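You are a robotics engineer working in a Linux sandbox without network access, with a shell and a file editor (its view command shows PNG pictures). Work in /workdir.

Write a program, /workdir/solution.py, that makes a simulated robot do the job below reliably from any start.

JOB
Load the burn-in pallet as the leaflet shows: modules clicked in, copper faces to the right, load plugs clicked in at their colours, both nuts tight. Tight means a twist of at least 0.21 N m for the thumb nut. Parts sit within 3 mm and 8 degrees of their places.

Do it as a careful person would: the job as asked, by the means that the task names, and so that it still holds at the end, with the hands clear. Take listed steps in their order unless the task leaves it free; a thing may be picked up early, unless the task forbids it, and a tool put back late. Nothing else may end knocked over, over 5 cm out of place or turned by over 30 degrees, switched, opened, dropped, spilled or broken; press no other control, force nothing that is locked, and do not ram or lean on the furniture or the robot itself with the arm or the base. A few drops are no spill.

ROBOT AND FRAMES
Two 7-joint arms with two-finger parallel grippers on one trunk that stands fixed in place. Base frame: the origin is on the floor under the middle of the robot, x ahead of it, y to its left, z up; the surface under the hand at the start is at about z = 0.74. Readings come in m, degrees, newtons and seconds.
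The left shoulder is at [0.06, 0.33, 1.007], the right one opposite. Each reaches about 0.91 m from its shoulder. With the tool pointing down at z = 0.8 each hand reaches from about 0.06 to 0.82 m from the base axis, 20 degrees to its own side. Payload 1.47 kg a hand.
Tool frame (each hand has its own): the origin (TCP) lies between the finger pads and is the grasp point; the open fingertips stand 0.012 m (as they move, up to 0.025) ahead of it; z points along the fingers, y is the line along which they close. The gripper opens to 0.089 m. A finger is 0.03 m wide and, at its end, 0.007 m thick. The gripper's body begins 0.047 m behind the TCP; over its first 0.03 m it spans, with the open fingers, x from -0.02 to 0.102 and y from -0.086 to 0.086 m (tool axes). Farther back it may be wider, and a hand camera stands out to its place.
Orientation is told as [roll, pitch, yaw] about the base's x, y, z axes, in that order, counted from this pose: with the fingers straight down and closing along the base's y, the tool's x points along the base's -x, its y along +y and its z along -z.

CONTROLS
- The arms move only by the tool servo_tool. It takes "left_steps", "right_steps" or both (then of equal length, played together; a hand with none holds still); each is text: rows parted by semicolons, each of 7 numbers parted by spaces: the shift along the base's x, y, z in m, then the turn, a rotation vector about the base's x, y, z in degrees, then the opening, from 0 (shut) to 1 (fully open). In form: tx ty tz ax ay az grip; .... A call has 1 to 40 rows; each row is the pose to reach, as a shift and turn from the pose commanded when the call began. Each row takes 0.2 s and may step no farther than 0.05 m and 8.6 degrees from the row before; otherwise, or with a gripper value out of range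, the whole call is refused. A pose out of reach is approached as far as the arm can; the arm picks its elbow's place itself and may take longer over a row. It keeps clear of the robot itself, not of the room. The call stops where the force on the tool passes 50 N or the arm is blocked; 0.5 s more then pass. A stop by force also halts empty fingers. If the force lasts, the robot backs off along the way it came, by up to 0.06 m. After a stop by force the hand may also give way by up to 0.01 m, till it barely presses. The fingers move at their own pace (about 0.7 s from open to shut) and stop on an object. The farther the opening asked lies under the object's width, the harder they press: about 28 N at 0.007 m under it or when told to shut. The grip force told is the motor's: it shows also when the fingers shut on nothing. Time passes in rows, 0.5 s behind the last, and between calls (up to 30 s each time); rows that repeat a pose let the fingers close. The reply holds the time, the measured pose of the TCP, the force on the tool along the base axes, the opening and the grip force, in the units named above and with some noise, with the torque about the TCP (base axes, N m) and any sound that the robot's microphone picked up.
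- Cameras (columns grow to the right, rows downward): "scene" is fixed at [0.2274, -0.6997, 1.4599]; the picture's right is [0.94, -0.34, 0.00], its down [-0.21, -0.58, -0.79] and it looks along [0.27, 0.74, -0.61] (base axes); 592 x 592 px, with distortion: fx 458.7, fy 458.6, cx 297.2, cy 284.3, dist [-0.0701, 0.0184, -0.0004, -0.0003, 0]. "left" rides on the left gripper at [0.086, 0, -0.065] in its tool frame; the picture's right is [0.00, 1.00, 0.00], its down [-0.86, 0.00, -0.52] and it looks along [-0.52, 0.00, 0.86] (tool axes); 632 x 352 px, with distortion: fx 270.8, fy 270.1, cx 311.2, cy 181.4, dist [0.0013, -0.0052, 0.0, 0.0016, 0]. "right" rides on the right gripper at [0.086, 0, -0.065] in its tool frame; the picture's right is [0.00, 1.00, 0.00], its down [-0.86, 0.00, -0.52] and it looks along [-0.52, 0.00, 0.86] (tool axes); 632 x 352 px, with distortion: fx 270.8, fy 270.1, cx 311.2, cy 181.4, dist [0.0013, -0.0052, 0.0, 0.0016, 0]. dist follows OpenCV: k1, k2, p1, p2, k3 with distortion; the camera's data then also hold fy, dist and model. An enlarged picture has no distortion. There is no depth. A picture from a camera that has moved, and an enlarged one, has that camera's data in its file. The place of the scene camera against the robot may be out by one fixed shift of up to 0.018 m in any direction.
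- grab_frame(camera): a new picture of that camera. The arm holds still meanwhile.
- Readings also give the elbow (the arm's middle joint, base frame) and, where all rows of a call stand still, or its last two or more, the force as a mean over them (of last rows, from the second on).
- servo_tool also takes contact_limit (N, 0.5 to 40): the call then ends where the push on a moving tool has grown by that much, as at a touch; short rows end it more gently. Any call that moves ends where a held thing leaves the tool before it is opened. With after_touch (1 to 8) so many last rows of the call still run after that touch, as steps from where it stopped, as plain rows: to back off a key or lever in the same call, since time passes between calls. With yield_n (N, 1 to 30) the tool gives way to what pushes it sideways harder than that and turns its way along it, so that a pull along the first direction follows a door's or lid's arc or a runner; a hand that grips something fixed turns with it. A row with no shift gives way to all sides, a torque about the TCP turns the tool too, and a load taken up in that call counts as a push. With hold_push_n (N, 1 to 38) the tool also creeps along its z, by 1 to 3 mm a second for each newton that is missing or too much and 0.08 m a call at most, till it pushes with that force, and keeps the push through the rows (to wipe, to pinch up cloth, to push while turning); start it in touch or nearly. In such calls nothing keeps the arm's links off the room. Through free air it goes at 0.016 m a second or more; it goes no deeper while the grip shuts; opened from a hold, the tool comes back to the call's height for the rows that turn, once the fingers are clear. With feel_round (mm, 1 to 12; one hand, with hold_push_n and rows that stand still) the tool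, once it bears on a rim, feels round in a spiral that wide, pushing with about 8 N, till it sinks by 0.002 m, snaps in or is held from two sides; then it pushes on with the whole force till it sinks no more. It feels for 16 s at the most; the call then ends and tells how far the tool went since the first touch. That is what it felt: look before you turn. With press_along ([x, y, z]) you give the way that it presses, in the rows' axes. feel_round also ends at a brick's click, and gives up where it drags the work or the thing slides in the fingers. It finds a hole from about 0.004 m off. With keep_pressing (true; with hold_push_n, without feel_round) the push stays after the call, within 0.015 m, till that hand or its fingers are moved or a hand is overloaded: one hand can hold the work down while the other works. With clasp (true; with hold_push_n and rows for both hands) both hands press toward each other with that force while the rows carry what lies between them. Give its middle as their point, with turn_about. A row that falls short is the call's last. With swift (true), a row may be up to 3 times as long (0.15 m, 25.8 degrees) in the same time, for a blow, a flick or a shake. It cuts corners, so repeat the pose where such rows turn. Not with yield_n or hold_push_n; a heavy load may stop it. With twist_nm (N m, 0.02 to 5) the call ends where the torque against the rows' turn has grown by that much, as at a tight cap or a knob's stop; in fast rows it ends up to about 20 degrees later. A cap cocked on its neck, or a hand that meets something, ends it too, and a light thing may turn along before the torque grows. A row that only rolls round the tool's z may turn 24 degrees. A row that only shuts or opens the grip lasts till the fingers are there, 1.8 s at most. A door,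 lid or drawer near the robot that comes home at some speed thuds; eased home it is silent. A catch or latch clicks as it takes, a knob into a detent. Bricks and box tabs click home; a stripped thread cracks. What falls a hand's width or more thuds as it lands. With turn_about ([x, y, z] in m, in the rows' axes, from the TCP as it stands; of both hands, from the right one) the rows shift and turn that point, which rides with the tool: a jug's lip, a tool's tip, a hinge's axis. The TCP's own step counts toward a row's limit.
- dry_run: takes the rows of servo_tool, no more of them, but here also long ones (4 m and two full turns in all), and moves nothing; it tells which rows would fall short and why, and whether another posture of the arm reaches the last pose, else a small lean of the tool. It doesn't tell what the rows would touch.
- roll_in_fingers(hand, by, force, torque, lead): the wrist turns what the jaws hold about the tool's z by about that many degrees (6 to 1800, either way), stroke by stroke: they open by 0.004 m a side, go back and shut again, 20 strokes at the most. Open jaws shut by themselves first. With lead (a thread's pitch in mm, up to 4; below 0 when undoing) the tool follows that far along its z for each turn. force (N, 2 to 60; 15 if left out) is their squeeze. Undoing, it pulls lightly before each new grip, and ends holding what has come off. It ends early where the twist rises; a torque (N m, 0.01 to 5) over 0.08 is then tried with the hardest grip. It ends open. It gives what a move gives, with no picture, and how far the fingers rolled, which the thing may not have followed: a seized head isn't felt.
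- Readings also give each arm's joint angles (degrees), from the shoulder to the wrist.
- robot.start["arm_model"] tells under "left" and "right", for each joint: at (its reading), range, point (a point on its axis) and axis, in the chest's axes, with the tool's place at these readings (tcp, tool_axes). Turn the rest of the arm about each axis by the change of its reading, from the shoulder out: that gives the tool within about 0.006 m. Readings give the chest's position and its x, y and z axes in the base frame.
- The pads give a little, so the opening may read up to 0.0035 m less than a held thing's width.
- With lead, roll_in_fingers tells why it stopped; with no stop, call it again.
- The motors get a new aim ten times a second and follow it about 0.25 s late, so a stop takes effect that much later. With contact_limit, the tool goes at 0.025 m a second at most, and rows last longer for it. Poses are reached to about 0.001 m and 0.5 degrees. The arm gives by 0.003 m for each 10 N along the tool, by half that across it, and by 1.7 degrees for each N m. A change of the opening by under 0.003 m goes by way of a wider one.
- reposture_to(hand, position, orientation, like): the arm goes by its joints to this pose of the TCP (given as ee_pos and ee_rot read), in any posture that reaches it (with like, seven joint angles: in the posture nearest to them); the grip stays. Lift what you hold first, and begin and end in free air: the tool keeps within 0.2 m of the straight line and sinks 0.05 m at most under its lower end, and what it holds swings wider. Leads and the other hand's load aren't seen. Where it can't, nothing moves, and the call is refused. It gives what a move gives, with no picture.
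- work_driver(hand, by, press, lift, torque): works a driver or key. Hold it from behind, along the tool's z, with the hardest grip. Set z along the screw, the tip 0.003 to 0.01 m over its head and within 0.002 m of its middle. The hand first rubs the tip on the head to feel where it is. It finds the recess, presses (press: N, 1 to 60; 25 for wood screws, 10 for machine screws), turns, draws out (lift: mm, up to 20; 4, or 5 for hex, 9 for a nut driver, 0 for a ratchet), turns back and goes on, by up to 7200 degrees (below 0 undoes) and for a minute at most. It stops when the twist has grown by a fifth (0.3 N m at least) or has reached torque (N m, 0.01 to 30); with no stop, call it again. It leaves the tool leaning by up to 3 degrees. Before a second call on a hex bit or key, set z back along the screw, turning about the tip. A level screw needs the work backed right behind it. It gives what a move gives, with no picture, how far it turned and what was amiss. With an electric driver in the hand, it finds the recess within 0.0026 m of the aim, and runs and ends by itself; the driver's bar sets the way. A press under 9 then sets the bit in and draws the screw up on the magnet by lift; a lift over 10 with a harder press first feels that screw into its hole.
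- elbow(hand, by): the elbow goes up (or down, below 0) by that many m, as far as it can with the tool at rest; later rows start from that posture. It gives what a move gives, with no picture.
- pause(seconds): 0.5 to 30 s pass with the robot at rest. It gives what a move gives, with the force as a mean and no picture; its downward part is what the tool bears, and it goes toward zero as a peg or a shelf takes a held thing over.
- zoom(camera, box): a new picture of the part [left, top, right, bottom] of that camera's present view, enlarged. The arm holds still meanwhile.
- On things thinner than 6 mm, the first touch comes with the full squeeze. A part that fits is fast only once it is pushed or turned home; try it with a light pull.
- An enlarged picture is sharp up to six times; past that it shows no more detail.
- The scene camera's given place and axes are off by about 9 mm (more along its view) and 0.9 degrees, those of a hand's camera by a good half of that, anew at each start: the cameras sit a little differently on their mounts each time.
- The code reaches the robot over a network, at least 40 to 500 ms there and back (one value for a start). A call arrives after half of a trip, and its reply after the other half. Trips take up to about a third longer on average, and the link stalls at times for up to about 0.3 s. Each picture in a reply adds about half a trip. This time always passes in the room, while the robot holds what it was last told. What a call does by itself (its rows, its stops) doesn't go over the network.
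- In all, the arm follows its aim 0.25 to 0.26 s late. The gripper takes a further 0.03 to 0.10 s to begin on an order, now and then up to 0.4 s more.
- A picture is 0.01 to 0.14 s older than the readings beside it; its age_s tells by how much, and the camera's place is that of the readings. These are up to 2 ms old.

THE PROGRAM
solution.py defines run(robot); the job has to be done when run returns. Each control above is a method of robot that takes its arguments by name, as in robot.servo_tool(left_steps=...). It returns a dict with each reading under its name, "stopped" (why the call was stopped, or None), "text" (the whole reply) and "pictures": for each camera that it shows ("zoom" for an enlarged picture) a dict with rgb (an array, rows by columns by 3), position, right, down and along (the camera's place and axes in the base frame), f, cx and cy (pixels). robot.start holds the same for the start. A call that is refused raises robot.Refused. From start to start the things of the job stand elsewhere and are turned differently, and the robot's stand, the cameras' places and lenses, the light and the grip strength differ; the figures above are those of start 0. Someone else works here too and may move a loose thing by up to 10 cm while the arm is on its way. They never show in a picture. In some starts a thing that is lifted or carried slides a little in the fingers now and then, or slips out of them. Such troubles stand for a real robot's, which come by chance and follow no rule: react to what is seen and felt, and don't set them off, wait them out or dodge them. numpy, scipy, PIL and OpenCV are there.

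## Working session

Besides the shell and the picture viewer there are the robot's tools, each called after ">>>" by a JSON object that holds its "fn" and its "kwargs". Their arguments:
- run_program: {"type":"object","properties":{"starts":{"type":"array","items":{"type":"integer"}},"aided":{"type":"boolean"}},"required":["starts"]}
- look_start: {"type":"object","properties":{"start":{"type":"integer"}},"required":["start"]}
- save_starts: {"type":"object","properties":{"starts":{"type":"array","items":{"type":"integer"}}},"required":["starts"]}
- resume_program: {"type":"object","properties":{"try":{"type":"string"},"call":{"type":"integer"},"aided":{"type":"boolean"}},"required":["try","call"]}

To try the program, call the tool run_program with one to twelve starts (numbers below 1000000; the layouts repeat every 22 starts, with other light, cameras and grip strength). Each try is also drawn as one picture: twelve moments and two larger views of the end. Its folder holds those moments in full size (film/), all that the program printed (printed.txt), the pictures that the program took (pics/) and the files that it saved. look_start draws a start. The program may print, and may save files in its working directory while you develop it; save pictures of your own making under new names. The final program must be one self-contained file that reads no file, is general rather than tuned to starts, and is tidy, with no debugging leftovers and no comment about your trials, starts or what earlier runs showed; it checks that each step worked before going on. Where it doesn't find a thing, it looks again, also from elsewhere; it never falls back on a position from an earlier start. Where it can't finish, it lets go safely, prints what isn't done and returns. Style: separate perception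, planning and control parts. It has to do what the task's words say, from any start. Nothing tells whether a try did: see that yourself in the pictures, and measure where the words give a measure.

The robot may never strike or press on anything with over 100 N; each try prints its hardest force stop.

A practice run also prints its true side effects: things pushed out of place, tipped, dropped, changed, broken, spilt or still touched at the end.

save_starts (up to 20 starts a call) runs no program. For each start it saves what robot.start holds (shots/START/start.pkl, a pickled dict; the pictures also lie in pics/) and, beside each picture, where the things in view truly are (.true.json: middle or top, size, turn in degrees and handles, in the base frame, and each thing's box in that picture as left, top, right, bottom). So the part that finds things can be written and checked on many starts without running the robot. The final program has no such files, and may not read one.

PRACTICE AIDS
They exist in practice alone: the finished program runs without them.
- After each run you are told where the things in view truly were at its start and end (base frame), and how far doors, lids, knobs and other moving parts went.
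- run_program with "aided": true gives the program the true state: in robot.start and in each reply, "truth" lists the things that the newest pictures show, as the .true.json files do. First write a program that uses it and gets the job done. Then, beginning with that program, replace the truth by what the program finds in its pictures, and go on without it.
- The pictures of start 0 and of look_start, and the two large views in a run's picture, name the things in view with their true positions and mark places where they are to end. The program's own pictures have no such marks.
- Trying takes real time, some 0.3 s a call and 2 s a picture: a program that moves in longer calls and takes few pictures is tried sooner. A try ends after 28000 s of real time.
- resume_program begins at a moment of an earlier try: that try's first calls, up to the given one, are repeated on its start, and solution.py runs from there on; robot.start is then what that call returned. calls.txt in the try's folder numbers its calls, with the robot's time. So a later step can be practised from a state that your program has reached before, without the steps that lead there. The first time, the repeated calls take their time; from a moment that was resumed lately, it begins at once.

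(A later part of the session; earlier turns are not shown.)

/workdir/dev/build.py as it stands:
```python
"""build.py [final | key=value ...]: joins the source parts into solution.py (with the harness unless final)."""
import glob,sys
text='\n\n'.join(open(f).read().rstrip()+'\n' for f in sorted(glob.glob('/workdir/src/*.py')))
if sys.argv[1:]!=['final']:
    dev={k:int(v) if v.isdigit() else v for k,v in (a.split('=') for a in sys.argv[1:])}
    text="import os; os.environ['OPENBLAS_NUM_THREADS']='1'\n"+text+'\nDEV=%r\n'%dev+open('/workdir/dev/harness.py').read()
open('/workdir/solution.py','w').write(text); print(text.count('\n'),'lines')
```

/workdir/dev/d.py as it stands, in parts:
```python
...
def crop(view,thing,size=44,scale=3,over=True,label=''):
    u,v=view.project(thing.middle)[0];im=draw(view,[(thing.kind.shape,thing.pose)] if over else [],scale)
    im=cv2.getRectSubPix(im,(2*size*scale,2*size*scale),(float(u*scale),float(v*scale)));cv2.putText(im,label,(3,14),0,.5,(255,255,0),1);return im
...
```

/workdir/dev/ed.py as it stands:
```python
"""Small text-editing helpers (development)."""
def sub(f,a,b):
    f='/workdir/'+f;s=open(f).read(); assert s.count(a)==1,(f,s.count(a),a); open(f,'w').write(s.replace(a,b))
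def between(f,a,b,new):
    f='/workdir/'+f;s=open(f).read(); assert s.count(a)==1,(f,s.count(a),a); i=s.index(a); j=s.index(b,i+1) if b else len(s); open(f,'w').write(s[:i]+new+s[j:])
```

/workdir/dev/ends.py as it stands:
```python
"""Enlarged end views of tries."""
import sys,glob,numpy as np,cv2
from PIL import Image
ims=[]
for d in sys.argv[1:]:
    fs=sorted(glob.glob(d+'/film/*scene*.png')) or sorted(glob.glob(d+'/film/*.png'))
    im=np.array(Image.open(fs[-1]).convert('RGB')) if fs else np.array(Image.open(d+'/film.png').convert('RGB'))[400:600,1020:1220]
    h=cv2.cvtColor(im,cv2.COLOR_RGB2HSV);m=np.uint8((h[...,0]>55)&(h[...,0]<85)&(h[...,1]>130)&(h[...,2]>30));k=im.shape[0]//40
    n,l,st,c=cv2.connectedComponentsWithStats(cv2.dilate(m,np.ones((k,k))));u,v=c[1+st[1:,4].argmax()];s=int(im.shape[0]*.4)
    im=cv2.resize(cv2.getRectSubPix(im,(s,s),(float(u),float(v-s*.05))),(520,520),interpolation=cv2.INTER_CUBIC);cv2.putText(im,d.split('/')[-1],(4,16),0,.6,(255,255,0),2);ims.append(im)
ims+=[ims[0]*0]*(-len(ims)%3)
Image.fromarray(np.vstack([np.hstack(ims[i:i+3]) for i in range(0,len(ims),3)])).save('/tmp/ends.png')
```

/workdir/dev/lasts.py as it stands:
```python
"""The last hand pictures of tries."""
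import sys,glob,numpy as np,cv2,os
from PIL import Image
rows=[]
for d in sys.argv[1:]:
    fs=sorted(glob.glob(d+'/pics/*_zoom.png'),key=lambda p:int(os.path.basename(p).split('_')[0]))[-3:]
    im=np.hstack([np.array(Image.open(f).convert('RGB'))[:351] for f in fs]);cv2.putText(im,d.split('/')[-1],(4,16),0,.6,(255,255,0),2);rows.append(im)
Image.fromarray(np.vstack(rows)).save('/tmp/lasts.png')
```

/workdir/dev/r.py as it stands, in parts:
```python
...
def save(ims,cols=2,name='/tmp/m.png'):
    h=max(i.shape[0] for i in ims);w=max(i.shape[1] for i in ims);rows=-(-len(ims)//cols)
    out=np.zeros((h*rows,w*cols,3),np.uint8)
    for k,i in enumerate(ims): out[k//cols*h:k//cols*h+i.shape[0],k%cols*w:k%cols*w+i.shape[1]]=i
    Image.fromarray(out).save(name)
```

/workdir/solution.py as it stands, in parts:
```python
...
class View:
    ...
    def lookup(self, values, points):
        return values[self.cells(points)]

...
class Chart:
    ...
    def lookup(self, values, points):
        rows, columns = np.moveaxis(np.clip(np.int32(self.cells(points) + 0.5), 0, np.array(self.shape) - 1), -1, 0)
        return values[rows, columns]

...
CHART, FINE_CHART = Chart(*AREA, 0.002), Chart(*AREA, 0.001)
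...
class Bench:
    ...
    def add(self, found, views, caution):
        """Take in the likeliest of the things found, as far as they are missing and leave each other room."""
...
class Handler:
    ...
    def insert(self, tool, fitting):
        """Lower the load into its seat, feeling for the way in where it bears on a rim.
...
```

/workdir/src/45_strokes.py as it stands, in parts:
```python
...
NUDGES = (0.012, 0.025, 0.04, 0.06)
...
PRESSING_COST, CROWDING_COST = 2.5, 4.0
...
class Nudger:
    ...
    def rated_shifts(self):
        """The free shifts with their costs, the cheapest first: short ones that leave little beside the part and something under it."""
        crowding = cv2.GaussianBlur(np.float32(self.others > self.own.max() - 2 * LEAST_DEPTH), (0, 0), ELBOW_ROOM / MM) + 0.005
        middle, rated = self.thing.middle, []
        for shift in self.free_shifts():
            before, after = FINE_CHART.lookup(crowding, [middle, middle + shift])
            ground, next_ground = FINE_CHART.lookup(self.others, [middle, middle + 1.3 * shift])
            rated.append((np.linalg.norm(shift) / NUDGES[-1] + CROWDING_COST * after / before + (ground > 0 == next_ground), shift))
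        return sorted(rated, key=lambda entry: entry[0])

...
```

```bash
cd /workdir; for s in 9 12; do awk '/> nudge/{f=1} /MISHAP/{if(f)g=1;f=0} f&&!/zoom|park|repos|confirm/{print} g&&/take_in|ADVANCE/{print;g=0}' runs/028_start$s/log.txt | grep -vE "servo . n[0-9]+  \[" | cut -c1-150; done
```

```text
> nudge power module@P(396.8 182.4 740.1 y-87.9 t0.0)
  = plan right presses False c4.2 P(451.9 159.7 781.3 y-112.4 t0.0) [-15.7   6.5   0. ] cpu4.1
  #65 164s servo r n13 contact=3.0 [451.4 159.5 824.7] [0.2, 0.0, -112.7] F [-0.2  0.   0.1] w0.0 q [ 21  47  41  84 -34  61   3] 
  #67 168s servo r n12 contact=3.0 [451.8 159.9 781.6] [0.2, 0.0, -112.6] F [-1.7  0.1 -0.3] w0.0 q  
  #69 171s servo r n5 contact=8.0 [435.8 166.2 782.3] [0.2, 0.0, -112.6] F [ 0.2 -0.2 -0.9] w0.0 q  
== ADVANCE power module call 79 t 198 real 125 cpu 24
> nudge power module@P(337.4 21.7 785.1 y-61.4 t90.0)
  = plan right presses False c4.2 P(371.7 70.3 829.3 y-112.4 t0.0) [ -6.5 -15.7   0. ] cpu4.1
  #153 392s servo r n4 contact=3.0 [372.4  71.4 873. ] [0.0, 0.0, -112.5] F [ 0.3 -0.6  1.1] w0.0 q  
  #155 396s servo r n12 contact=3.0 [371.4  70.2 828.2] [0.0, -0.1, -112.5] F [0.5 0.5 0.5] w0.0 q  
  #157 399s servo r n5 contact=8.0 [365.3  54.7 828.6] [0.1, 0.0, -112.5] F [ 0.5  0.2 -0.2] w0.0 q  
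  = take_in power module@P(332.7 9.6 785.1 y-60.8 t90.0) seated False cpu0.4
> nudge heat sink@P(454.8 362.5 760.5 y115.8 t90.0)
  = plan left presses False c4.2 P(523.0 392.4 780.1 y-157.5 t0.0) [-15.7  -6.5   0. ] cpu3.6
  #244 631s servo l n15 contact=3.0 [523.6 392.  823.8] [-0.1, -0.1, -157.4] F [-0.8  0.8  0.7] w0.1 q [-132  -21  123  126   26   44   -3] 
  #246 635s servo l n12 contact=3.0 [522.4 392.  780.3] [-0.1, 0.0, -157.5] F [-0.5 -0.2 -0.2] w0.1 q  
  #248 638s servo l n5 contact=8.0 [506.8 385.4 780.1] [-0.1, 0.0, -157.4] F [0.9 0.2 0. ] w0.1 q  
  = take_in heat sink@P(442.6 360.2 760.5 y112.3 t90.0) seated False cpu0.4
> nudge heat sink@P(442.6 360.2 760.5 y112.3 t90.0)
  = plan left presses False c4.2 P(515.1 350.8 780.1 y157.6 t0.0) [-15.7   6.5   0. ] cpu3.4
  #311 800s servo l n16 contact=3.0 [515.5 350.6 810.2] [0.0, 0.2, 157.8] F [ 0.6 -0.6 -0.3] w0.3 q [-19  12  16 131  -5  37 -20] 
  #313 804s servo l n9 contact=3.0 [514.7 351.  781. ] [0.0, 0.2, 157.8] F [-0.6 -0.7 -0.5] w0.3 q  
  #315 807s servo l n5 contact=8.0 [499.2 357.  780.9] [0.0, 0.2, 157.8] F [-0.1  0.7 -0.1] w0.3 q  
  = take_in heat sink@P(430.8 363.7 760.5 y114.4 t90.0) seated False cpu0.3
> nudge red load plug@P(532.8 -90.9 759.9 y-1.6 t60.3)
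  = plan left presses False c3.5 P(532.6 -57.3 786.3 y-179.8 t0.0) [  0.1 -17.    0. ] cpu0.2
  #406 1050s servo l n10 contact=3.0 [532.7 -58.8 841.2] [0.0, 0.2, -179.8] F [0.1 0.4 0.2] w0.0 q  
  #408 1054s servo l n14 contact=3.0 [532.8 -58.  786.6] [0.0, 0.3, -179.8] F [0.3 0.2 0.8] w0.0 q [  9  46  38  90 -33  54  59] 
  #410 1057s servo l n5 contact=8.0 [532.9 -74.8 787.4] [0.0, 0.3, -179.8] F [ 0.2 -0.6  0. ] w0.0 q  
== ADVANCE load plug call 428 t 1104 real 731 cpu 88
> nudge white load plug@P(703.5 -175.7 761.1 y1.6 t0.0)
  = plan right presses False c4.2 P(692.2 -148.3 788.3 y-157.5 t0.0) [  6.5 -15.7   0. ] cpu2.8
  #612 1607s servo r n12 contact=3.0 [ 692.2 -147.6  831.6] [-0.2, 0.0, -157.2] F [-0.8  0.  -1.2] w0.0 q  
  #614 1611s servo r n12 contact=3.0 [ 691.7 -149.1  788.7] [-0.1, 0.0, -157.2] F [-0.7  1.4  0. ] w0.0 q  
  #616 1614s servo r n5 contact=8.0 [ 698.5 -164.3  789.4] [-0.2, 0.0, -157.2] F [-0.2  1.4  2.2] w0.0 q  
== ADVANCE load plug call 625 t 1631 real 1057 cpu 133
> nudge sleeve@P(725.5 458.6 740.1 y0.0 t0.0)
  = plan left presses False c4.2 P(697.8 470.1 805.3 y-112.5 t0.0) [15.7 -6.5  0. ] cpu4.5
  #659 1732s servo l n9 contact=3.0 [697.9 469.5 849.6] [0.1, 0.2, -112.5] F [ 0.4  0.4 -0.8] w0.0 q  
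  #661 1736s servo l n12 contact=3.0 [697.9 470.5 805.5] [0.1, 0.2, -112.5] F [-0.6 -0.6 -0.3] w0.0 q  
  #663 1738s servo l n5 contact=8.0 [713.8 463.8 805.5] [0.1, 0.2, -112.5] F [ 0.1 -0.3  0. ] w0.0 q  
== ADVANCE sleeve call 673 t 1757 real 1133 cpu 140
> nudge locking bar@P(738.9 98.0 740.1 y-93.5 t0.0)
  = plan left presses False c4.4 P(773.7 198.7 770.8 y157.5 t15.0) [ -6.5 -15.7   0. ] cpu5.8
  #688 1806s servo l n19 contact=3.0 [774.  198.5 800.2] [-0.2, 15.2, 157.5] F [ 1.  -0.3  0.1] w0.0 q [  6  51   4  72   0  41 -13] 
  #690 1809s servo l n9 contact=3.0 [773.8 198.6 770.8] [0.2, 15.0, 157.6] F [ 0.6  0.  -0.4] w0.0 q  
  #692 1812s servo l n5 contact=8.0 [767.  182.6 771.1] [0.2, 15.0, 157.6] F [-0.4  1.   0.6] w0.0 q  
== ADVANCE locking bar call 702 t 1829 real 1179 cpu 148
> nudge thumb nut@P(773.5 355.9 740.1 y0.0 t0.0)
  = plan left presses False c4.6 P(767.2 323.8 770.8 y180.0 t15.0) [ 0. 17.  0.] cpu4.6
  #759 2140s servo l n18 contact=3.0 [766.6 323.1 804. ] [0.3, 15.0, -179.9] F [ 0.1  0.7 -0.5] w0.0 q [-11  48  16  79 -17  39  10] 
  #761 2144s servo l n10 contact=3.0 [767.3 323.5 771.4] [0.3, 15.0, -179.9] F [ 0.6  0.4 -0.5] w0.0 q  
  #763 2147s servo l n5 contact=8.0 [766.9 340.1 770.6] [0.3, 15.0, -179.9] F [-0.6 -0.6  0.8] w0.0 q  
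== ADVANCE thumb nut call 773 t 2166 real 1441 cpu 157
> nudge power module@P(687.1 302.0 739.5 y-88.8 t0.0)
  = plan left presses False c1.3 P(652.0 331.4 798.7 y135.1 t0.0) [ 31.9 -31.8   0. ] cpu3.1
  #67 142s servo l n13 contact=3.0 [652.2 331.7 828.6] [0.2, -0.1, 135.2] F [ 0.5  0.9 -1.1] w0.0 q [-16  33  20  95 -13  52 -36] 
  #69 145s servo l n9 contact=3.0 [651.5 330.9 799.2] [0.2, -0.1, 135.3] F [-0.2  0.4 -0.2] w0.0 q  
  #71 148s servo l n10 contact=8.0 [683.  300.2 797.9] [0.2, -0.1, 135.2] F [ 0.3  0.3 -1. ] w0.0 q  
== ADVANCE power module call 81 t 165 real 112 cpu 22
> nudge power module@P(421.4 430.4 739.5 y26.4 t0.0)
  = plan left presses False c4.1 P(461.8 413.8 780.7 y157.7 t0.0) [-15.7   6.5   0. ] cpu1.0
  #150 326s servo l n13 contact=3.0 [462.1 415.1 822.8] [0.0, -0.2, 157.4] F [ 0.3 -0.6 -0.3] w0.0 q [-13   3   1 140   0  37 -34] 
  #152 329s servo l n12 contact=3.0 [461.4 412.8 780.4] [0.1, -0.2, 157.4] F [ 0.7  0.  -0.1] w0.0 q  
  #154 331s servo l n5 contact=8.0 [447.1 419.7 781.2] [0.0, -0.1, 157.9] F [-0.5 -0.3  0.3] w0.0 q  
== ADVANCE power module call 162 t 348 real 220 cpu 27
> nudge heat sink@P(371.1 3.7 739.5 y61.8 t0.0)
  = plan left presses False c4.2 P(401.8 -27.1 792.7 y134.9 t0.0) [-12.  12.   0.] cpu4.0
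  #193 421s servo l n13 contact=3.0 [401.3 -27.3 822.2] [0.0, 0.1, 135.0] F [0.2 0.1 0.1] w0.0 q [ 13  19  34 121 -16  42  12] 
  #195 424s servo l n9 contact=3.0 [400.9 -27.  792.9] [0.0, 0.1, 135.0] F [ 0.2 -0.1  1. ] w0.0 q  
  #197 426s servo l n5 contact=8.0 [389.4 -14.1 791.9] [0.0, 0.1, 135.0] F [ 0.1  0.  -0.1] w0.0 q  
== ADVANCE heat sink call 206 t 441 real 285 cpu 33
> nudge heat sink@P(330.0 89.2 759.9 y-178.9 t90.0)
  = plan right presses False c4.2 P(349.1 163.8 779.5 y-112.4 t0.0) [ -6.5 -15.7   0. ] cpu4.4
  #298 665s servo r n16 contact=3.0 [348.4 163.1 809. ] [0.1, 0.0, -112.6] F [-0.2 -0.5  0.8] w0.1 q [ 19  41  47 101 -36  54  15] 
  #300 668s servo r n9 contact=3.0 [348.5 163.7 779.8] [0.1, 0.0, -112.6] F [-0.3  0.9 -0.1] w0.1 q  
  #302 670s servo r n5 contact=8.0 [342.4 147.4 780.7] [0.1, 0.0, -112.6] F [ 0.3  0.1 -0.2] w0.1 q  
== ADVANCE heat sink call 319 t 705 real 454 cpu 55
> nudge red load plug@P(692.4 222.8 747.0 y-102.3 t57.3)
  = plan left presses False c2.0 P(643.0 224.5 780.7 y179.9 t0.0) [30.  -0.1  0. ] cpu0.8
  #546 1284s servo l n6 contact=3.0 [642.8 224.9 862.7] [0.2, 0.1, 180.0] F [-0.1 -0.6 -1. ] w0.0 q  
  #548 1289s servo l n20 contact=3.0 [642.7 224.  779.7] [0.2, 0.1, 180.0] F [-0.3 -0.2  0.3] w0.0 q [-10  39  24  97 -20  47  22] 
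  #550 1291s servo l n7 contact=8.0 [672.8 223.2 780.6] [0.2, 0.1, 180.0] F [-0.6 -0.8 -0.6] w0.0 q  
  = take_in red load plug@P(705.3 224.7 747.5 y-89.9 t90.0) seated False cpu0.3
> nudge white load plug@P(488.8 217.2 755.1 y-145.1 t89.1)
  = plan left presses False c1.6 P(526.5 224.2 781.5 y180.0 t0.0) [-30.   0.   0.] cpu0.9
  #677 1600s servo l n16 contact=3.0 [527.1 223.9 813.4] [0.0, 0.0, -179.8] F [1.  0.5 0. ] w0.1 q [-112  -26  123  124   31   45   -9] 
  #679 1603s servo l n10 contact=3.0 [526.8 224.3 781.8] [0.0, 0.0, -179.8] F [-0.3 -0.1 -1.2] w0.1 q  
  #681 1606s servo l n8 contact=8.0 [495.7 223.3 781. ] [0.0, 0.0, -179.8] F [ 0.8 -0.1 -0.2] w0.1 q  
== ADVANCE load plug call 693 t 1628 real 1078 cpu 160
> nudge sleeve@P(735.9 104.3 764.6 y101.8 t77.5)
  = plan left presses False c2.4 P(674.1 133.2 787.7 y134.9 t0.0) [ 21.2 -21.3   0. ] cpu1.8
  #768 1809s servo l n10 contact=3.0 [672.7 134.  842.2] [0.0, 0.0, 135.0] F [ 0.6  0.3 -0.3] w0.2 q  
  #770 1813s servo l n14 contact=3.0 [673.2 131.4 788. ] [0.0, 0.0, 135.0] F [ 0.1 -0.4  0.5] w0.2 q [ -5  51  33  79 -30  58 -10] 
  #772 1816s servo l n7 contact=8.0 [694.6 110.6 787.3] [0.0, 0.0, 135.0] F [-0.1 -0.2  0.9] w0.2 q  
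  = take_in sleeve@P(739.7 90.4 766.5 y-10.5 t75.0) seated False cpu0.4
> nudge locking bar@P(739.0 92.6 739.5 y-96.2 t0.0)
  = plan left presses False c4.4 P(777.7 191.7 770.4 y157.5 t15.0) [ -6.5 -15.7   0. ] cpu6.0
  #819 1944s servo l n13 contact=3.0 [776.5 191.8 826.7] [0.0, 14.9, 157.5] F [-0.3 -1.2 -0.2] w0.4 q [-144  -59  135   67   50   55  -35] 
  #821 1947s servo l n15 contact=3.0 [777.5 190.8 775.1] [0.0, 14.9, 157.5] F [ 0.1 -0.5 -0.5] w0.4 q [-144  -64  136   66   53   51  -36] ["stopped i
  #823 1950s servo l n5 contact=8.0 [771.4 175.  776.1] [0.0, 15.0, 157.5] F [ 0.8 -0.7 -0.4] w0.4 q  
== ADVANCE locking bar call 833 t 1966 real 1310 cpu 195
> nudge thumb nut@P(776.5 401.9 739.5 y0.0 t0.0)
  = plan left presses False c4.6 P(736.1 401.8 770.1 y-180.0 t15.0) [17.  0.  0.] cpu5.5
  #890 2245s servo l n19 contact=3.0 [735.5 402.5 800.1] [-0.1, 14.8, -180.0] F [-0.2 -0.1  0.1] w0.0 q [-17  43  13  89 -13  34   1] 
  #892 2247s servo l n9 contact=3.0 [736.1 401.7 769.4] [-0.1, 14.8, -180.0] F [-0.5  0.7 -0.3] w0.0 q  
  #894 2250s servo l n5 contact=8.0 [752.9 400.7 769.8] [-0.1, 14.9, -180.0] F [-0.3 -0.1  0.2] w0.0 q  
== ADVANCE thumb nut call 903 t 2261 real 1560 cpu 204
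```

```bash
cd /workdir; python3 - <<'EOF'
import sys; sys.path.insert(0,'dev')
from ed import *
sub('src/45_strokes.py','''            ground, next_ground = FINE_CHART.lookup(self.others, [middle, middle + 1.3 * shift])
            rated.append((np.linalg.norm(shift) / NUDGES[-1] + CROWDING_COST * after / before + (ground > 0 == next_ground), shift))
''','''            is_raised, stays_raised = FINE_CHART.lookup(self.others, [middle, middle + 1.3 * shift]) > 0
            cost = np.linalg.norm(shift) / NUDGES[-1] + CROWDING_COST * after / before + (is_raised and not stays_raised)
            rated.append((cost, shift))
''')
sub('src/45_strokes.py','''"""The free shifts with their costs, the cheapest first: short ones that leave little beside the part and something under it."""''','''"""The free shifts with their costs, the cheapest first: short ones that leave the part in the open, not over an edge."""''')
EOF
python3 dev/build.py final; cat src/45_strokes.py src/00_header.py; python3 -m pyflakes solution.py 2>&1 | head; python3 - <<'EOF'
import re,ast
s=open('/workdir/solution.py').read();t=ast.parse(s)
names=set()
for n in ast.walk(t):
    if isinstance(n,(ast.FunctionDef,ast.ClassDef)): names.add(n.name)
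for n in t.body:
    if isinstance(n,ast.Assign):
        for x in ast.walk(n.targets[0]):
            if isinstance(x,ast.Name): names.add(x.id)
print('unused',[n for n in names if len(re.findall(r'\b%s\b'%n,s))<2 and not n.startswith('__')]); print(max(map(len,s.split('\n'))))
EOF
rm -rf runs/02[5-8]*/pics; df -h /workdir | tail -1; cp -r src old/src_029
```

```text
2972 lines
# =============================================================================
# Planning: nudging a part that the fingers cannot get round
# =============================================================================

NUDGES = (0.012, 0.025, 0.04, 0.06)
OFF_CENTRE = np.array([(0, 0, 0), (0, -4, 0), (0, 4, 0), (8, 0, 0)]) * MM
RUN_UP, LEAST_DEPTH, MOST_DEPTH = 0.005, 0.005, 0.025
ELBOW_ROOM = 0.02
PRESSING_COST, CROWDING_COST = 2.5, 4.0


@dataclass
class Stroke:
    """A level move of the shut fingers that takes a part along: from behind it, or else pressing on its top."""
    start: Pose
    shift: np.ndarray
    presses: bool
    cost: float
    hand: str = ""


class Nudger:
    """Plans a stroke for one part."""

    def __init__(self, bench, thing):
        self.bench, self.thing = bench, thing
        self.others, self.own = bench.relief(MM, without=[thing]), np.zeros(FINE_CHART.shape, np.float32)
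        FINE_CHART.draw(self.own, thing.corners, thing.corners[:, 2].max() - bench.floor, 0.0)

    def free_shifts(self):
        """The level shifts that keep the part on the bench, with nothing in its way."""
        bench, relief = self.bench, cv2.erode(self.others, np.ones((5, 5))) - 3 * MM
        outline = self.thing.pose(self.thing.kind.shape.edges[:, :3])
        outline = outline[FINE_CHART.lookup(self.others, outline) - 3 * MM < outline[:, 2] - bench.floor]
        for length, way in grid(NUDGES, ring(16) @ bench.pallet.pose.R.T):
            trail = outline + np.arange(0, length, 0.002)[:, None, None] * way
            is_clear = (FINE_CHART.lookup(relief, trail) < trail[..., 2] - bench.floor).all()
            if is_clear and CHART.lookup(bench.surface, outline + 2 * length * way).all():
                yield length * way

    def strokes(self, shift):
        """The strokes for a shift that leave the hand room."""
        length, way, floor = np.linalg.norm(shift), unit(shift), self.bench.floor
        heading = flat_pose(*self.thing.middle, np.degrees(np.arctan2(way[1], way[0])))
        steps = np.arange(-self.thing.kind.shape.radius - 0.03, length, 0.002)
        for offset, yaw, tilt in grid(OFF_CENTRE, range(0, 360, 90), (0, -15, 15)):
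            tool = heading * Pose(offset, tool_rotation(yaw, tilt)) * Pose(-fingertip(0.0) * Z_AXIS)
            trail = tool(hand_points(0.0, 0.0)) + steps[:, None, None] * way
            over_part, over_others = sinking(trail, self.own, floor), sinking(trail, self.others, floor) + MM
            top, cost = over_part.max(), 50 * np.linalg.norm(offset) + abs(tilt) / 40
            touch = steps[np.argmax(over_part > max(top - MOST_DEPTH, over_part.min() + MM))]
            level = over_others[(steps > touch - RUN_UP) & (steps < touch + length)].max(initial=top - MOST_DEPTH)
            if level < top - LEAST_DEPTH:
                yield Stroke(tool.shifted((touch - RUN_UP) * way).raised(level), shift + RUN_UP * way, False, cost)
            elif over_others[steps > 0].max() < top:
                yield Stroke(tool.raised(top), shift, True, cost + PRESSING_COST * (1 + self.bench.misses_near(self.thing)))

    def rated_shifts(self):
        """The free shifts with their costs, the cheapest first: short ones that leave the part in the open, not over an edge."""
        crowding = cv2.GaussianBlur(np.float32(self.others > self.own.max() - 2 * LEAST_DEPTH), (0, 0), ELBOW_ROOM / MM) + 0.005
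        middle, rated = self.thing.middle, []
        for shift in self.free_shifts():
            before, after = FINE_CHART.lookup(crowding, [middle, middle + shift])
            is_raised, stays_raised = FINE_CHART.lookup(self.others, [middle, middle + 1.3 * shift]) > 0
            cost = np.linalg.norm(shift) / NUDGES[-1] + CROWDING_COST * after / before + (is_raised and not stays_raised)
            rated.append((cost, shift))
        return sorted(rated, key=lambda entry: entry[0])

    def plan(self):
        """The best stroke, or None."""
        options = []
        for cost, shift in self.rated_shifts():
            if all(cost < stroke.cost for stroke in options) and (strokes := list(self.strokes(shift))):
                failures = count_near([stroke.start for stroke in strokes], self.bench.failed_reaches)
                for hand in SHOULDER:
                    strains = best_postures(hand, [stroke.start.shifted(shift / 2).raised(HOVER) for stroke in strokes])[1]
                    options += [replace(stroke, cost=stroke.cost + more, hand=hand)
                                for stroke, more in zip(strokes, cost + strains + FAILURE_COST * failures) if more < np.inf]
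        return min(options, key=lambda stroke: stroke.cost, default=None)
"""Load the burn-in pallet as its leaflet shows.

The hand cameras survey the bench and are calibrated on the pallet. Every part is then found by
its edges, carried with a grasp that is checked for reach and clearance, measured again in the
fingers, and put in its place: modules, heat sinks, load plugs, sleeves, locking bar, thumb nuts.

The file has five parts: geometry, models, perception, planning, control.
"""
import itertools
from dataclasses import dataclass, field, replace
from functools import cached_property, lru_cache

import cv2
import numpy as np
from scipy import fft, ndimage
from scipy.optimize import linear_sum_assignment
from scipy.spatial.transform import Rotation
python3.13: No module named pyflakes
unused []
149
/dev/vda        252G  3.4G   78G   5% /
```

>>> {"fn": "run_program", "kwargs": {"starts": [2222,7701,8802,9903,11007,12109]}}

```text
start 2222: the program ran to its end; ended at 1437 s after 499 calls; force stops 0; side effects: none; picture: runs/029_start2222/film.png
truly, at the start (base frame, m): burn-in pallet middle [0.604, 0.122, 0.793], turned -91.0 degrees; locking bar middle [0.723, 0.13, 0.746], turned -90.0 degrees; heat sink middle [0.424, 0.116, 0.767], turned -30.0 degrees; heat sink middle [0.424, 0.03, 0.767], turned -160.0 degrees; heat sink middle [0.317, -0.151, 0.767], turned 35.0 degrees; heat sink middle [0.789, -0.317, 0.767], turned 173.0 degrees; heat sink middle [0.776, -0.17, 0.767], turned -174.0 degrees; long sleeve middle [0.604, 0.51, 0.773], turned -125.0 degrees; long sleeve middle [0.767, 0.259, 0.773], turned 113.0 degrees; power module middle [0.368, 0.27, 0.761], turned 160.0 degrees; power module middle [0.489, 0.388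, 0.761], turned 87.0 degrees; power module middle [0.466, 0.542, 0.761], turned -68.0 degrees; power module middle [0.65, 0.357, 0.761], turned -95.0 degrees; power module middle [0.657, 0.455, 0.761], turned -101.0 degrees; white load plug middle [0.566, -0.109, 0.748], turned -125.0 degrees; yellow load plug middle [0.563, -0.308, 0.748], turned 82.0 degrees
truly, at the end (base frame, m): burn-in pallet middle [0.604, 0.122, 0.793], turned -91.0 degrees; locking bar middle [0.629, 0.121, 0.826], turned 89.0 degrees; heat sink middle [0.63, 0.174, 0.793], turned -92.0 degrees; heat sink middle [0.63, 0.226, 0.793], turned 89.0 degrees; heat sink middle [0.628, 0.122, 0.793], turned 89.0 degrees; heat sink middle [0.628, 0.07, 0.793], turned -91.0 degrees; heat sink middle [0.628, 0.017, 0.793], turned -91.0 degrees; long sleeve middle [0.626, -0.028, 0.787], turned 113.0 degrees; long sleeve middle [0.631, 0.271, 0.787], turned 22.0 degrees; power module middle [0.63, 0.174, 0.779], turned -91.0 degrees; power module middle [0.631, 0.226, 0.779], turned -91.0 degrees; power module middle [0.629, 0.122, 0.779], turned -92.0 degrees; power module middle [0.627, 0.018, 0.779], turned -91.0 degrees; power module middle [0.628, 0.069, 0.779], turned -91.0 degrees; white load plug middle [0.548, 0.227, 0.777], turned 89.0 degrees; yellow load plug middle [0.547, 0.175, 0.777], turned 89.0 degrees
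The pallet is loaded.

start 7701: the program ran to its end; ended at 1464 s after 497 calls; force stops 0; side effects: none; picture: runs/029_start7701/film.png
truly, at the start (base frame, m): burn-in pallet middle [0.465, -0.021, 0.793], turned 157.0 degrees; locking bar middle [0.744, -0.017, 0.746], turned -87.0 degrees; heat sink middle [0.359, -0.241, 0.767], turned 156.0 degrees; heat sink middle [0.79, -0.268, 0.767], turned 145.0 degrees; heat sink middle [0.772, -0.387, 0.767], turned -148.0 degrees; heat sink middle [0.541, -0.304, 0.767], turned 142.0 degrees; heat sink middle [0.459, -0.503, 0.767], turned -80.0 degrees; long sleeve middle [0.67, 0.374, 0.773], turned 164.0 degrees; long sleeve middle [0.728, 0.434, 0.773], turned 104.0 degrees; power module middle [0.594, 0.177, 0.761], turned 104.0 degrees; power module middle [0.48, 0.179, 0.761], turned -85.0 degrees; power module middle [0.54, 0.286, 0.761], turned 95.0 degrees; power module middle [0.668, 0.213, 0.761], turned 4.0 degrees; power module middle [0.732, 0.326, 0.761], turned 13.0 degrees; white load plug middle [0.676, -0.259, 0.768], turned 7.0 degrees; yellow load plug middle [0.686, -0.334, 0.768], turned 7.0 degrees
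truly, at the end (base frame, m): burn-in pallet middle [0.464, -0.021, 0.793], turned 157.0 degrees; locking bar middle [0.454, -0.045, 0.826], turned -23.0 degrees; heat sink middle [0.359, -0.004, 0.793], turned 157.0 degrees; heat sink middle [0.551, -0.085, 0.793], turned 157.0 degrees; heat sink middle [0.502, -0.066, 0.793], turned 157.0 degrees; heat sink middle [0.407, -0.025, 0.793], turned 157.0 degrees; heat sink middle [0.454, -0.045, 0.793], turned -23.0 degrees; long sleeve middle [0.316, 0.014, 0.787], turned 93.0 degrees; long sleeve middle [0.593, -0.102, 0.787], turned 66.0 degrees; power module middle [0.551, -0.085, 0.779], turned 157.0 degrees; power module middle [0.407, -0.025, 0.779], turned 158.0 degrees; power module middle [0.359, -0.005, 0.779], turned 157.0 degrees; power module middle [0.455, -0.045, 0.779], turned 158.0 degrees; power module middle [0.503, -0.065, 0.779], turned 157.0 degrees; white load plug middle [0.582, -0.008, 0.777], turned -23.0 degrees; yellow load plug middle [0.534, 0.012, 0.777], turned -23.0 degrees
Trouble: the heat sink is not where it was.
Trouble: the heat sink slipped out of the fingers.
Trouble: the heat sink is not in its seat.
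The pallet is loaded.

start 8802: the program ran to its end; ended at 1463 s after 457 calls; force stops 0; side effects: none; picture: runs/029_start8802/film.png
truly, at the start (base frame, m): burn-in pallet middle [0.589, -0.024, 0.793], turned -89.0 degrees; locking bar middle [0.758, -0.012, 0.746], turned -92.0 degrees; heat sink middle [0.429, -0.109, 0.767], turned 176.0 degrees; heat sink middle [0.52, -0.276, 0.767], turned 24.0 degrees; heat sink middle [0.669, -0.492, 0.767], turned -4.0 degrees; heat sink middle [0.613, -0.253, 0.767], turned 174.0 degrees; heat sink middle [0.871, -0.326, 0.767], turned 126.0 degrees; long sleeve middle [0.566, 0.228, 0.773], turned -12.0 degrees; long sleeve middle [0.313, 0.211, 0.773], turned 75.0 degrees; power module middle [0.43, 0.107, 0.761], turned 82.0 degrees; power module middle [0.408, 0.163, 0.761], turned -107.0 degrees; power module middle [0.518, 0.313, 0.761], turned -155.0 degrees; power module middle [0.729, 0.212, 0.761], turned 91.0 degrees; power module middle [0.653, 0.303, 0.761], turned -65.0 degrees; white load plug middle [0.834, -0.249, 0.748], turned -137.0 degrees; yellow load plug middle [0.78, -0.357, 0.748], turned 85.0 degrees
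truly, at the end (base frame, m): burn-in pallet middle [0.588, -0.024, 0.793], turned -89.0 degrees; locking bar middle [0.614, -0.024, 0.826], turned -90.0 degrees; heat sink middle [0.612, 0.081, 0.793], turned 91.0 degrees; heat sink middle [0.613, 0.029, 0.793], turned 90.0 degrees; heat sink middle [0.614, -0.023, 0.793], turned 91.0 degrees; heat sink middle [0.614, -0.075, 0.793], turned -89.0 degrees; heat sink middle [0.615, -0.127, 0.793], turned -90.0 degrees; long sleeve middle [0.612, 0.127, 0.787], turned -40.0 degrees; long sleeve middle [0.615, -0.173, 0.787], turned 61.0 degrees; power module middle [0.613, 0.029, 0.779], turned -89.0 degrees; power module middle [0.614, -0.075, 0.779], turned -89.0 degrees; power module middle [0.613, -0.024, 0.779], turned -89.0 degrees; power module middle [0.612, 0.08, 0.779], turned -89.0 degrees; power module middle [0.615, -0.128, 0.779], turned -89.0 degrees; white load plug middle [0.529, 0.08, 0.777], turned 91.0 degrees; yellow load plug middle [0.53, 0.028, 0.777], turned 91.0 degrees
The pallet is loaded.

start 9903: the program ran to its end; ended at 1835 s after 620 calls; force stops 0; side effects: none; picture: runs/029_start9903/film.png
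truly, at the start (base frame, m): burn-in pallet middle [0.6, 0.125, 0.793], turned -93.0 degrees; locking bar middle [0.755, 0.124, 0.746], turned -88.0 degrees; heat sink middle [0.532, -0.185, 0.767], turned -100.0 degrees; heat sink middle [0.417, 0.184, 0.767], turned -89.0 degrees; heat sink middle [0.365, -0.146, 0.767], turned -64.0 degrees; heat sink middle [0.688, -0.352, 0.767], turned 158.0 degrees; heat sink middle [0.34, -0.038, 0.767], turned -130.0 degrees; long sleeve middle [0.612, 0.551, 0.773], turned -44.0 degrees; long sleeve middle [0.346, 0.431, 0.773], turned -61.0 degrees; power module middle [0.365, 0.317, 0.761], turned 69.0 degrees; power module middle [0.551, 0.358, 0.761], turned -73.0 degrees; power module middle [0.428, 0.4, 0.761], turned 98.0 degrees; power module middle [0.669, 0.374, 0.761], turned -92.0 degrees; power module middle [0.664, 0.423, 0.761], turned 88.0 degrees; white load plug middle [0.505, -0.09, 0.748], turned -160.0 degrees; yellow load plug middle [0.617, -0.174, 0.748], turned -110.0 degrees
truly, at the end (base frame, m): burn-in pallet middle [0.598, 0.125, 0.793], turned -92.0 degrees; locking bar middle [0.623, 0.125, 0.826], turned 88.0 degrees; heat sink middle [0.621, 0.072, 0.793], turned -93.0 degrees; heat sink middle [0.623, 0.125, 0.793], turned -92.0 degrees; heat sink middle [0.627, 0.228, 0.793], turned -92.0 degrees; heat sink middle [0.619, 0.02, 0.793], turned -92.0 degrees; heat sink middle [0.624, 0.176, 0.793], turned -92.0 degrees; long sleeve middle [0.617, -0.025, 0.787], turned -151.0 degrees; long sleeve middle [0.628, 0.274, 0.787], turned 177.0 degrees; power module middle [0.625, 0.176, 0.779], turned -92.0 degrees; power module middle [0.621, 0.072, 0.779], turned -92.0 degrees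; power module middle [0.623, 0.125, 0.779], turned -92.0 degrees; power module middle [0.619, 0.02, 0.779], turned -92.0 degrees; power module middle [0.627, 0.229, 0.779], turned -92.0 degrees; white load plug middle [0.544, 0.232, 0.777], turned 88.0 degrees; yellow load plug middle [0.542, 0.18, 0.777], turned 86.0 degrees
Trouble: the power module slipped out of the fingers.
Trouble: the heat sink is not in its seat.
Trouble: the orange load plug does not go in.
Trouble: the white load plug does not go in.
The pallet is loaded.

start 11007: the program ran to its end; ended at 1246 s after 421 calls; force stops 0; side effects: none; picture: runs/029_start11007/film.png
truly, at the start (base frame, m): burn-in pallet middle [0.515, 0.016, 0.793], turned 6.0 degrees; locking bar middle [0.753, -0.028, 0.746], turned -86.0 degrees; heat sink middle [0.424, -0.296, 0.767], turned -119.0 degrees; heat sink middle [0.672, -0.133, 0.767], turned 172.0 degrees; heat sink middle [0.911, -0.285, 0.767], turned -161.0 degrees; heat sink middle [0.594, -0.428, 0.767], turned 154.0 degrees; heat sink middle [0.501, -0.268, 0.767], turned -75.0 degrees; long sleeve middle [0.623, 0.385, 0.773], turned 168.0 degrees; long sleeve middle [0.769, 0.237, 0.773], turned -50.0 degrees; power module middle [0.519, 0.22, 0.761], turned -55.0 degrees; power module middle [0.435, 0.189, 0.761], turned -13.0 degrees; power module middle [0.386, 0.413, 0.761], turned -1.0 degrees; power module middle [0.579, 0.153, 0.761], turned 94.0 degrees; power module middle [0.63, 0.271, 0.761], turned 38.0 degrees; white load plug middle [0.527, -0.157, 0.748], turned -138.0 degrees; yellow load plug middle [0.707, -0.362, 0.768], turned 0.0 degrees
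truly, at the end (base frame, m): burn-in pallet middle [0.515, 0.016, 0.793], turned 6.0 degrees; locking bar middle [0.513, 0.04, 0.826], turned -174.0 degrees; heat sink middle [0.564, 0.045, 0.793], turned -174.0 degrees; heat sink middle [0.409, 0.031, 0.793], turned -175.0 degrees; heat sink middle [0.617, 0.05, 0.793], turned -174.0 degrees; heat sink middle [0.461, 0.035, 0.793], turned -175.0 degrees; heat sink middle [0.513, 0.04, 0.793], turned 5.0 degrees; long sleeve middle [0.363, 0.025, 0.787], turned 127.0 degrees; long sleeve middle [0.662, 0.055, 0.787], turned -44.0 degrees; power module middle [0.616, 0.051, 0.779], turned 5.0 degrees; power module middle [0.409, 0.03, 0.779], turned 6.0 degrees; power module middle [0.513, 0.04, 0.779], turned 5.0 degrees; power module middle [0.461, 0.035, 0.779], turned 5.0 degrees; power module middle [0.564, 0.046, 0.779], turned 5.0 degrees; white load plug middle [0.417, -0.052, 0.777], turned -174.0 degrees; yellow load plug middle [0.469, -0.047, 0.777], turned 5.0 degrees
The pallet is loaded.

start 12109: the program ran to its end; ended at 1641 s after 516 calls; force stops 0; side effects: none; picture: runs/029_start12109/film.png
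truly, at the start (base frame, m): burn-in pallet middle [0.577, 0.081, 0.793], turned -90.0 degrees; locking bar middle [0.739, 0.097, 0.746], turned -94.0 degrees; heat sink middle [0.829, -0.228, 0.767], turned -122.0 degrees; heat sink middle [0.433, -0.276, 0.767], turned -11.0 degrees; heat sink middle [0.563, -0.37, 0.767], turned -17.0 degrees; heat sink middle [0.562, -0.195, 0.767], turned -82.0 degrees; heat sink middle [0.428, -0.151, 0.767], turned -128.0 degrees; long sleeve middle [0.668, 0.499, 0.773], turned 65.0 degrees; long sleeve middle [0.726, 0.458, 0.773], turned 19.0 degrees; power module middle [0.397, 0.182, 0.761], turned -88.0 degrees; power module middle [0.55, 0.353, 0.761], turned -76.0 degrees; power module middle [0.449, 0.442, 0.761], turned -83.0 degrees; power module middle [0.668, 0.314, 0.761], turned -109.0 degrees; power module middle [0.571, 0.421, 0.761], turned -108.0 degrees; white load plug middle [0.704, -0.176, 0.768], turned 3.0 degrees; yellow load plug middle [0.673, -0.378, 0.748], turned 23.0 degrees
truly, at the end (base frame, m): burn-in pallet middle [0.577, 0.081, 0.793], turned -90.0 degrees; locking bar middle [0.601, 0.082, 0.826], turned -90.0 degrees; heat sink middle [0.601, -0.023, 0.793], turned -90.0 degrees; heat sink middle [0.602, 0.134, 0.793], turned -90.0 degrees; heat sink middle [0.602, 0.081, 0.793], turned 89.0 degrees; heat sink middle [0.602, 0.029, 0.793], turned -90.0 degrees; heat sink middle [0.603, 0.186, 0.793], turned -90.0 degrees; long sleeve middle [0.602, -0.069, 0.787], turned -42.0 degrees; long sleeve middle [0.602, 0.231, 0.787], turned -87.0 degrees; power module middle [0.602, 0.186, 0.779], turned -90.0 degrees; power module middle [0.602, -0.023, 0.779], turned -90.0 degrees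; power module middle [0.602, 0.133, 0.779], turned -90.0 degrees; power module middle [0.602, 0.03, 0.779], turned -90.0 degrees; power module middle [0.602, 0.081, 0.779], turned -91.0 degrees; white load plug middle [0.519, 0.185, 0.777], turned 90.0 degrees; yellow load plug middle [0.519, 0.133, 0.777], turned 90.0 degrees
Trouble: the power module slipped out of the fingers.
Trouble: the heat sink is not in its seat.
Trouble: the blue load plug slipped out of the fingers.
The pallet is loaded.
```

```bash
cd /workdir; python3 dev/ends.py runs/029_start*; python3 dev/lasts.py runs/029_start*; python3 -c "
from PIL import Image
im=Image.open('/tmp/lasts.png'); im.crop((632,0,1896,im.size[1])).save('/tmp/lasts.png')"; ls -d runs/029*
```

```text
runs/029_start11007
runs/029_start12109
runs/029_start2222
runs/029_start7701
runs/029_start8802
runs/029_start9903
```

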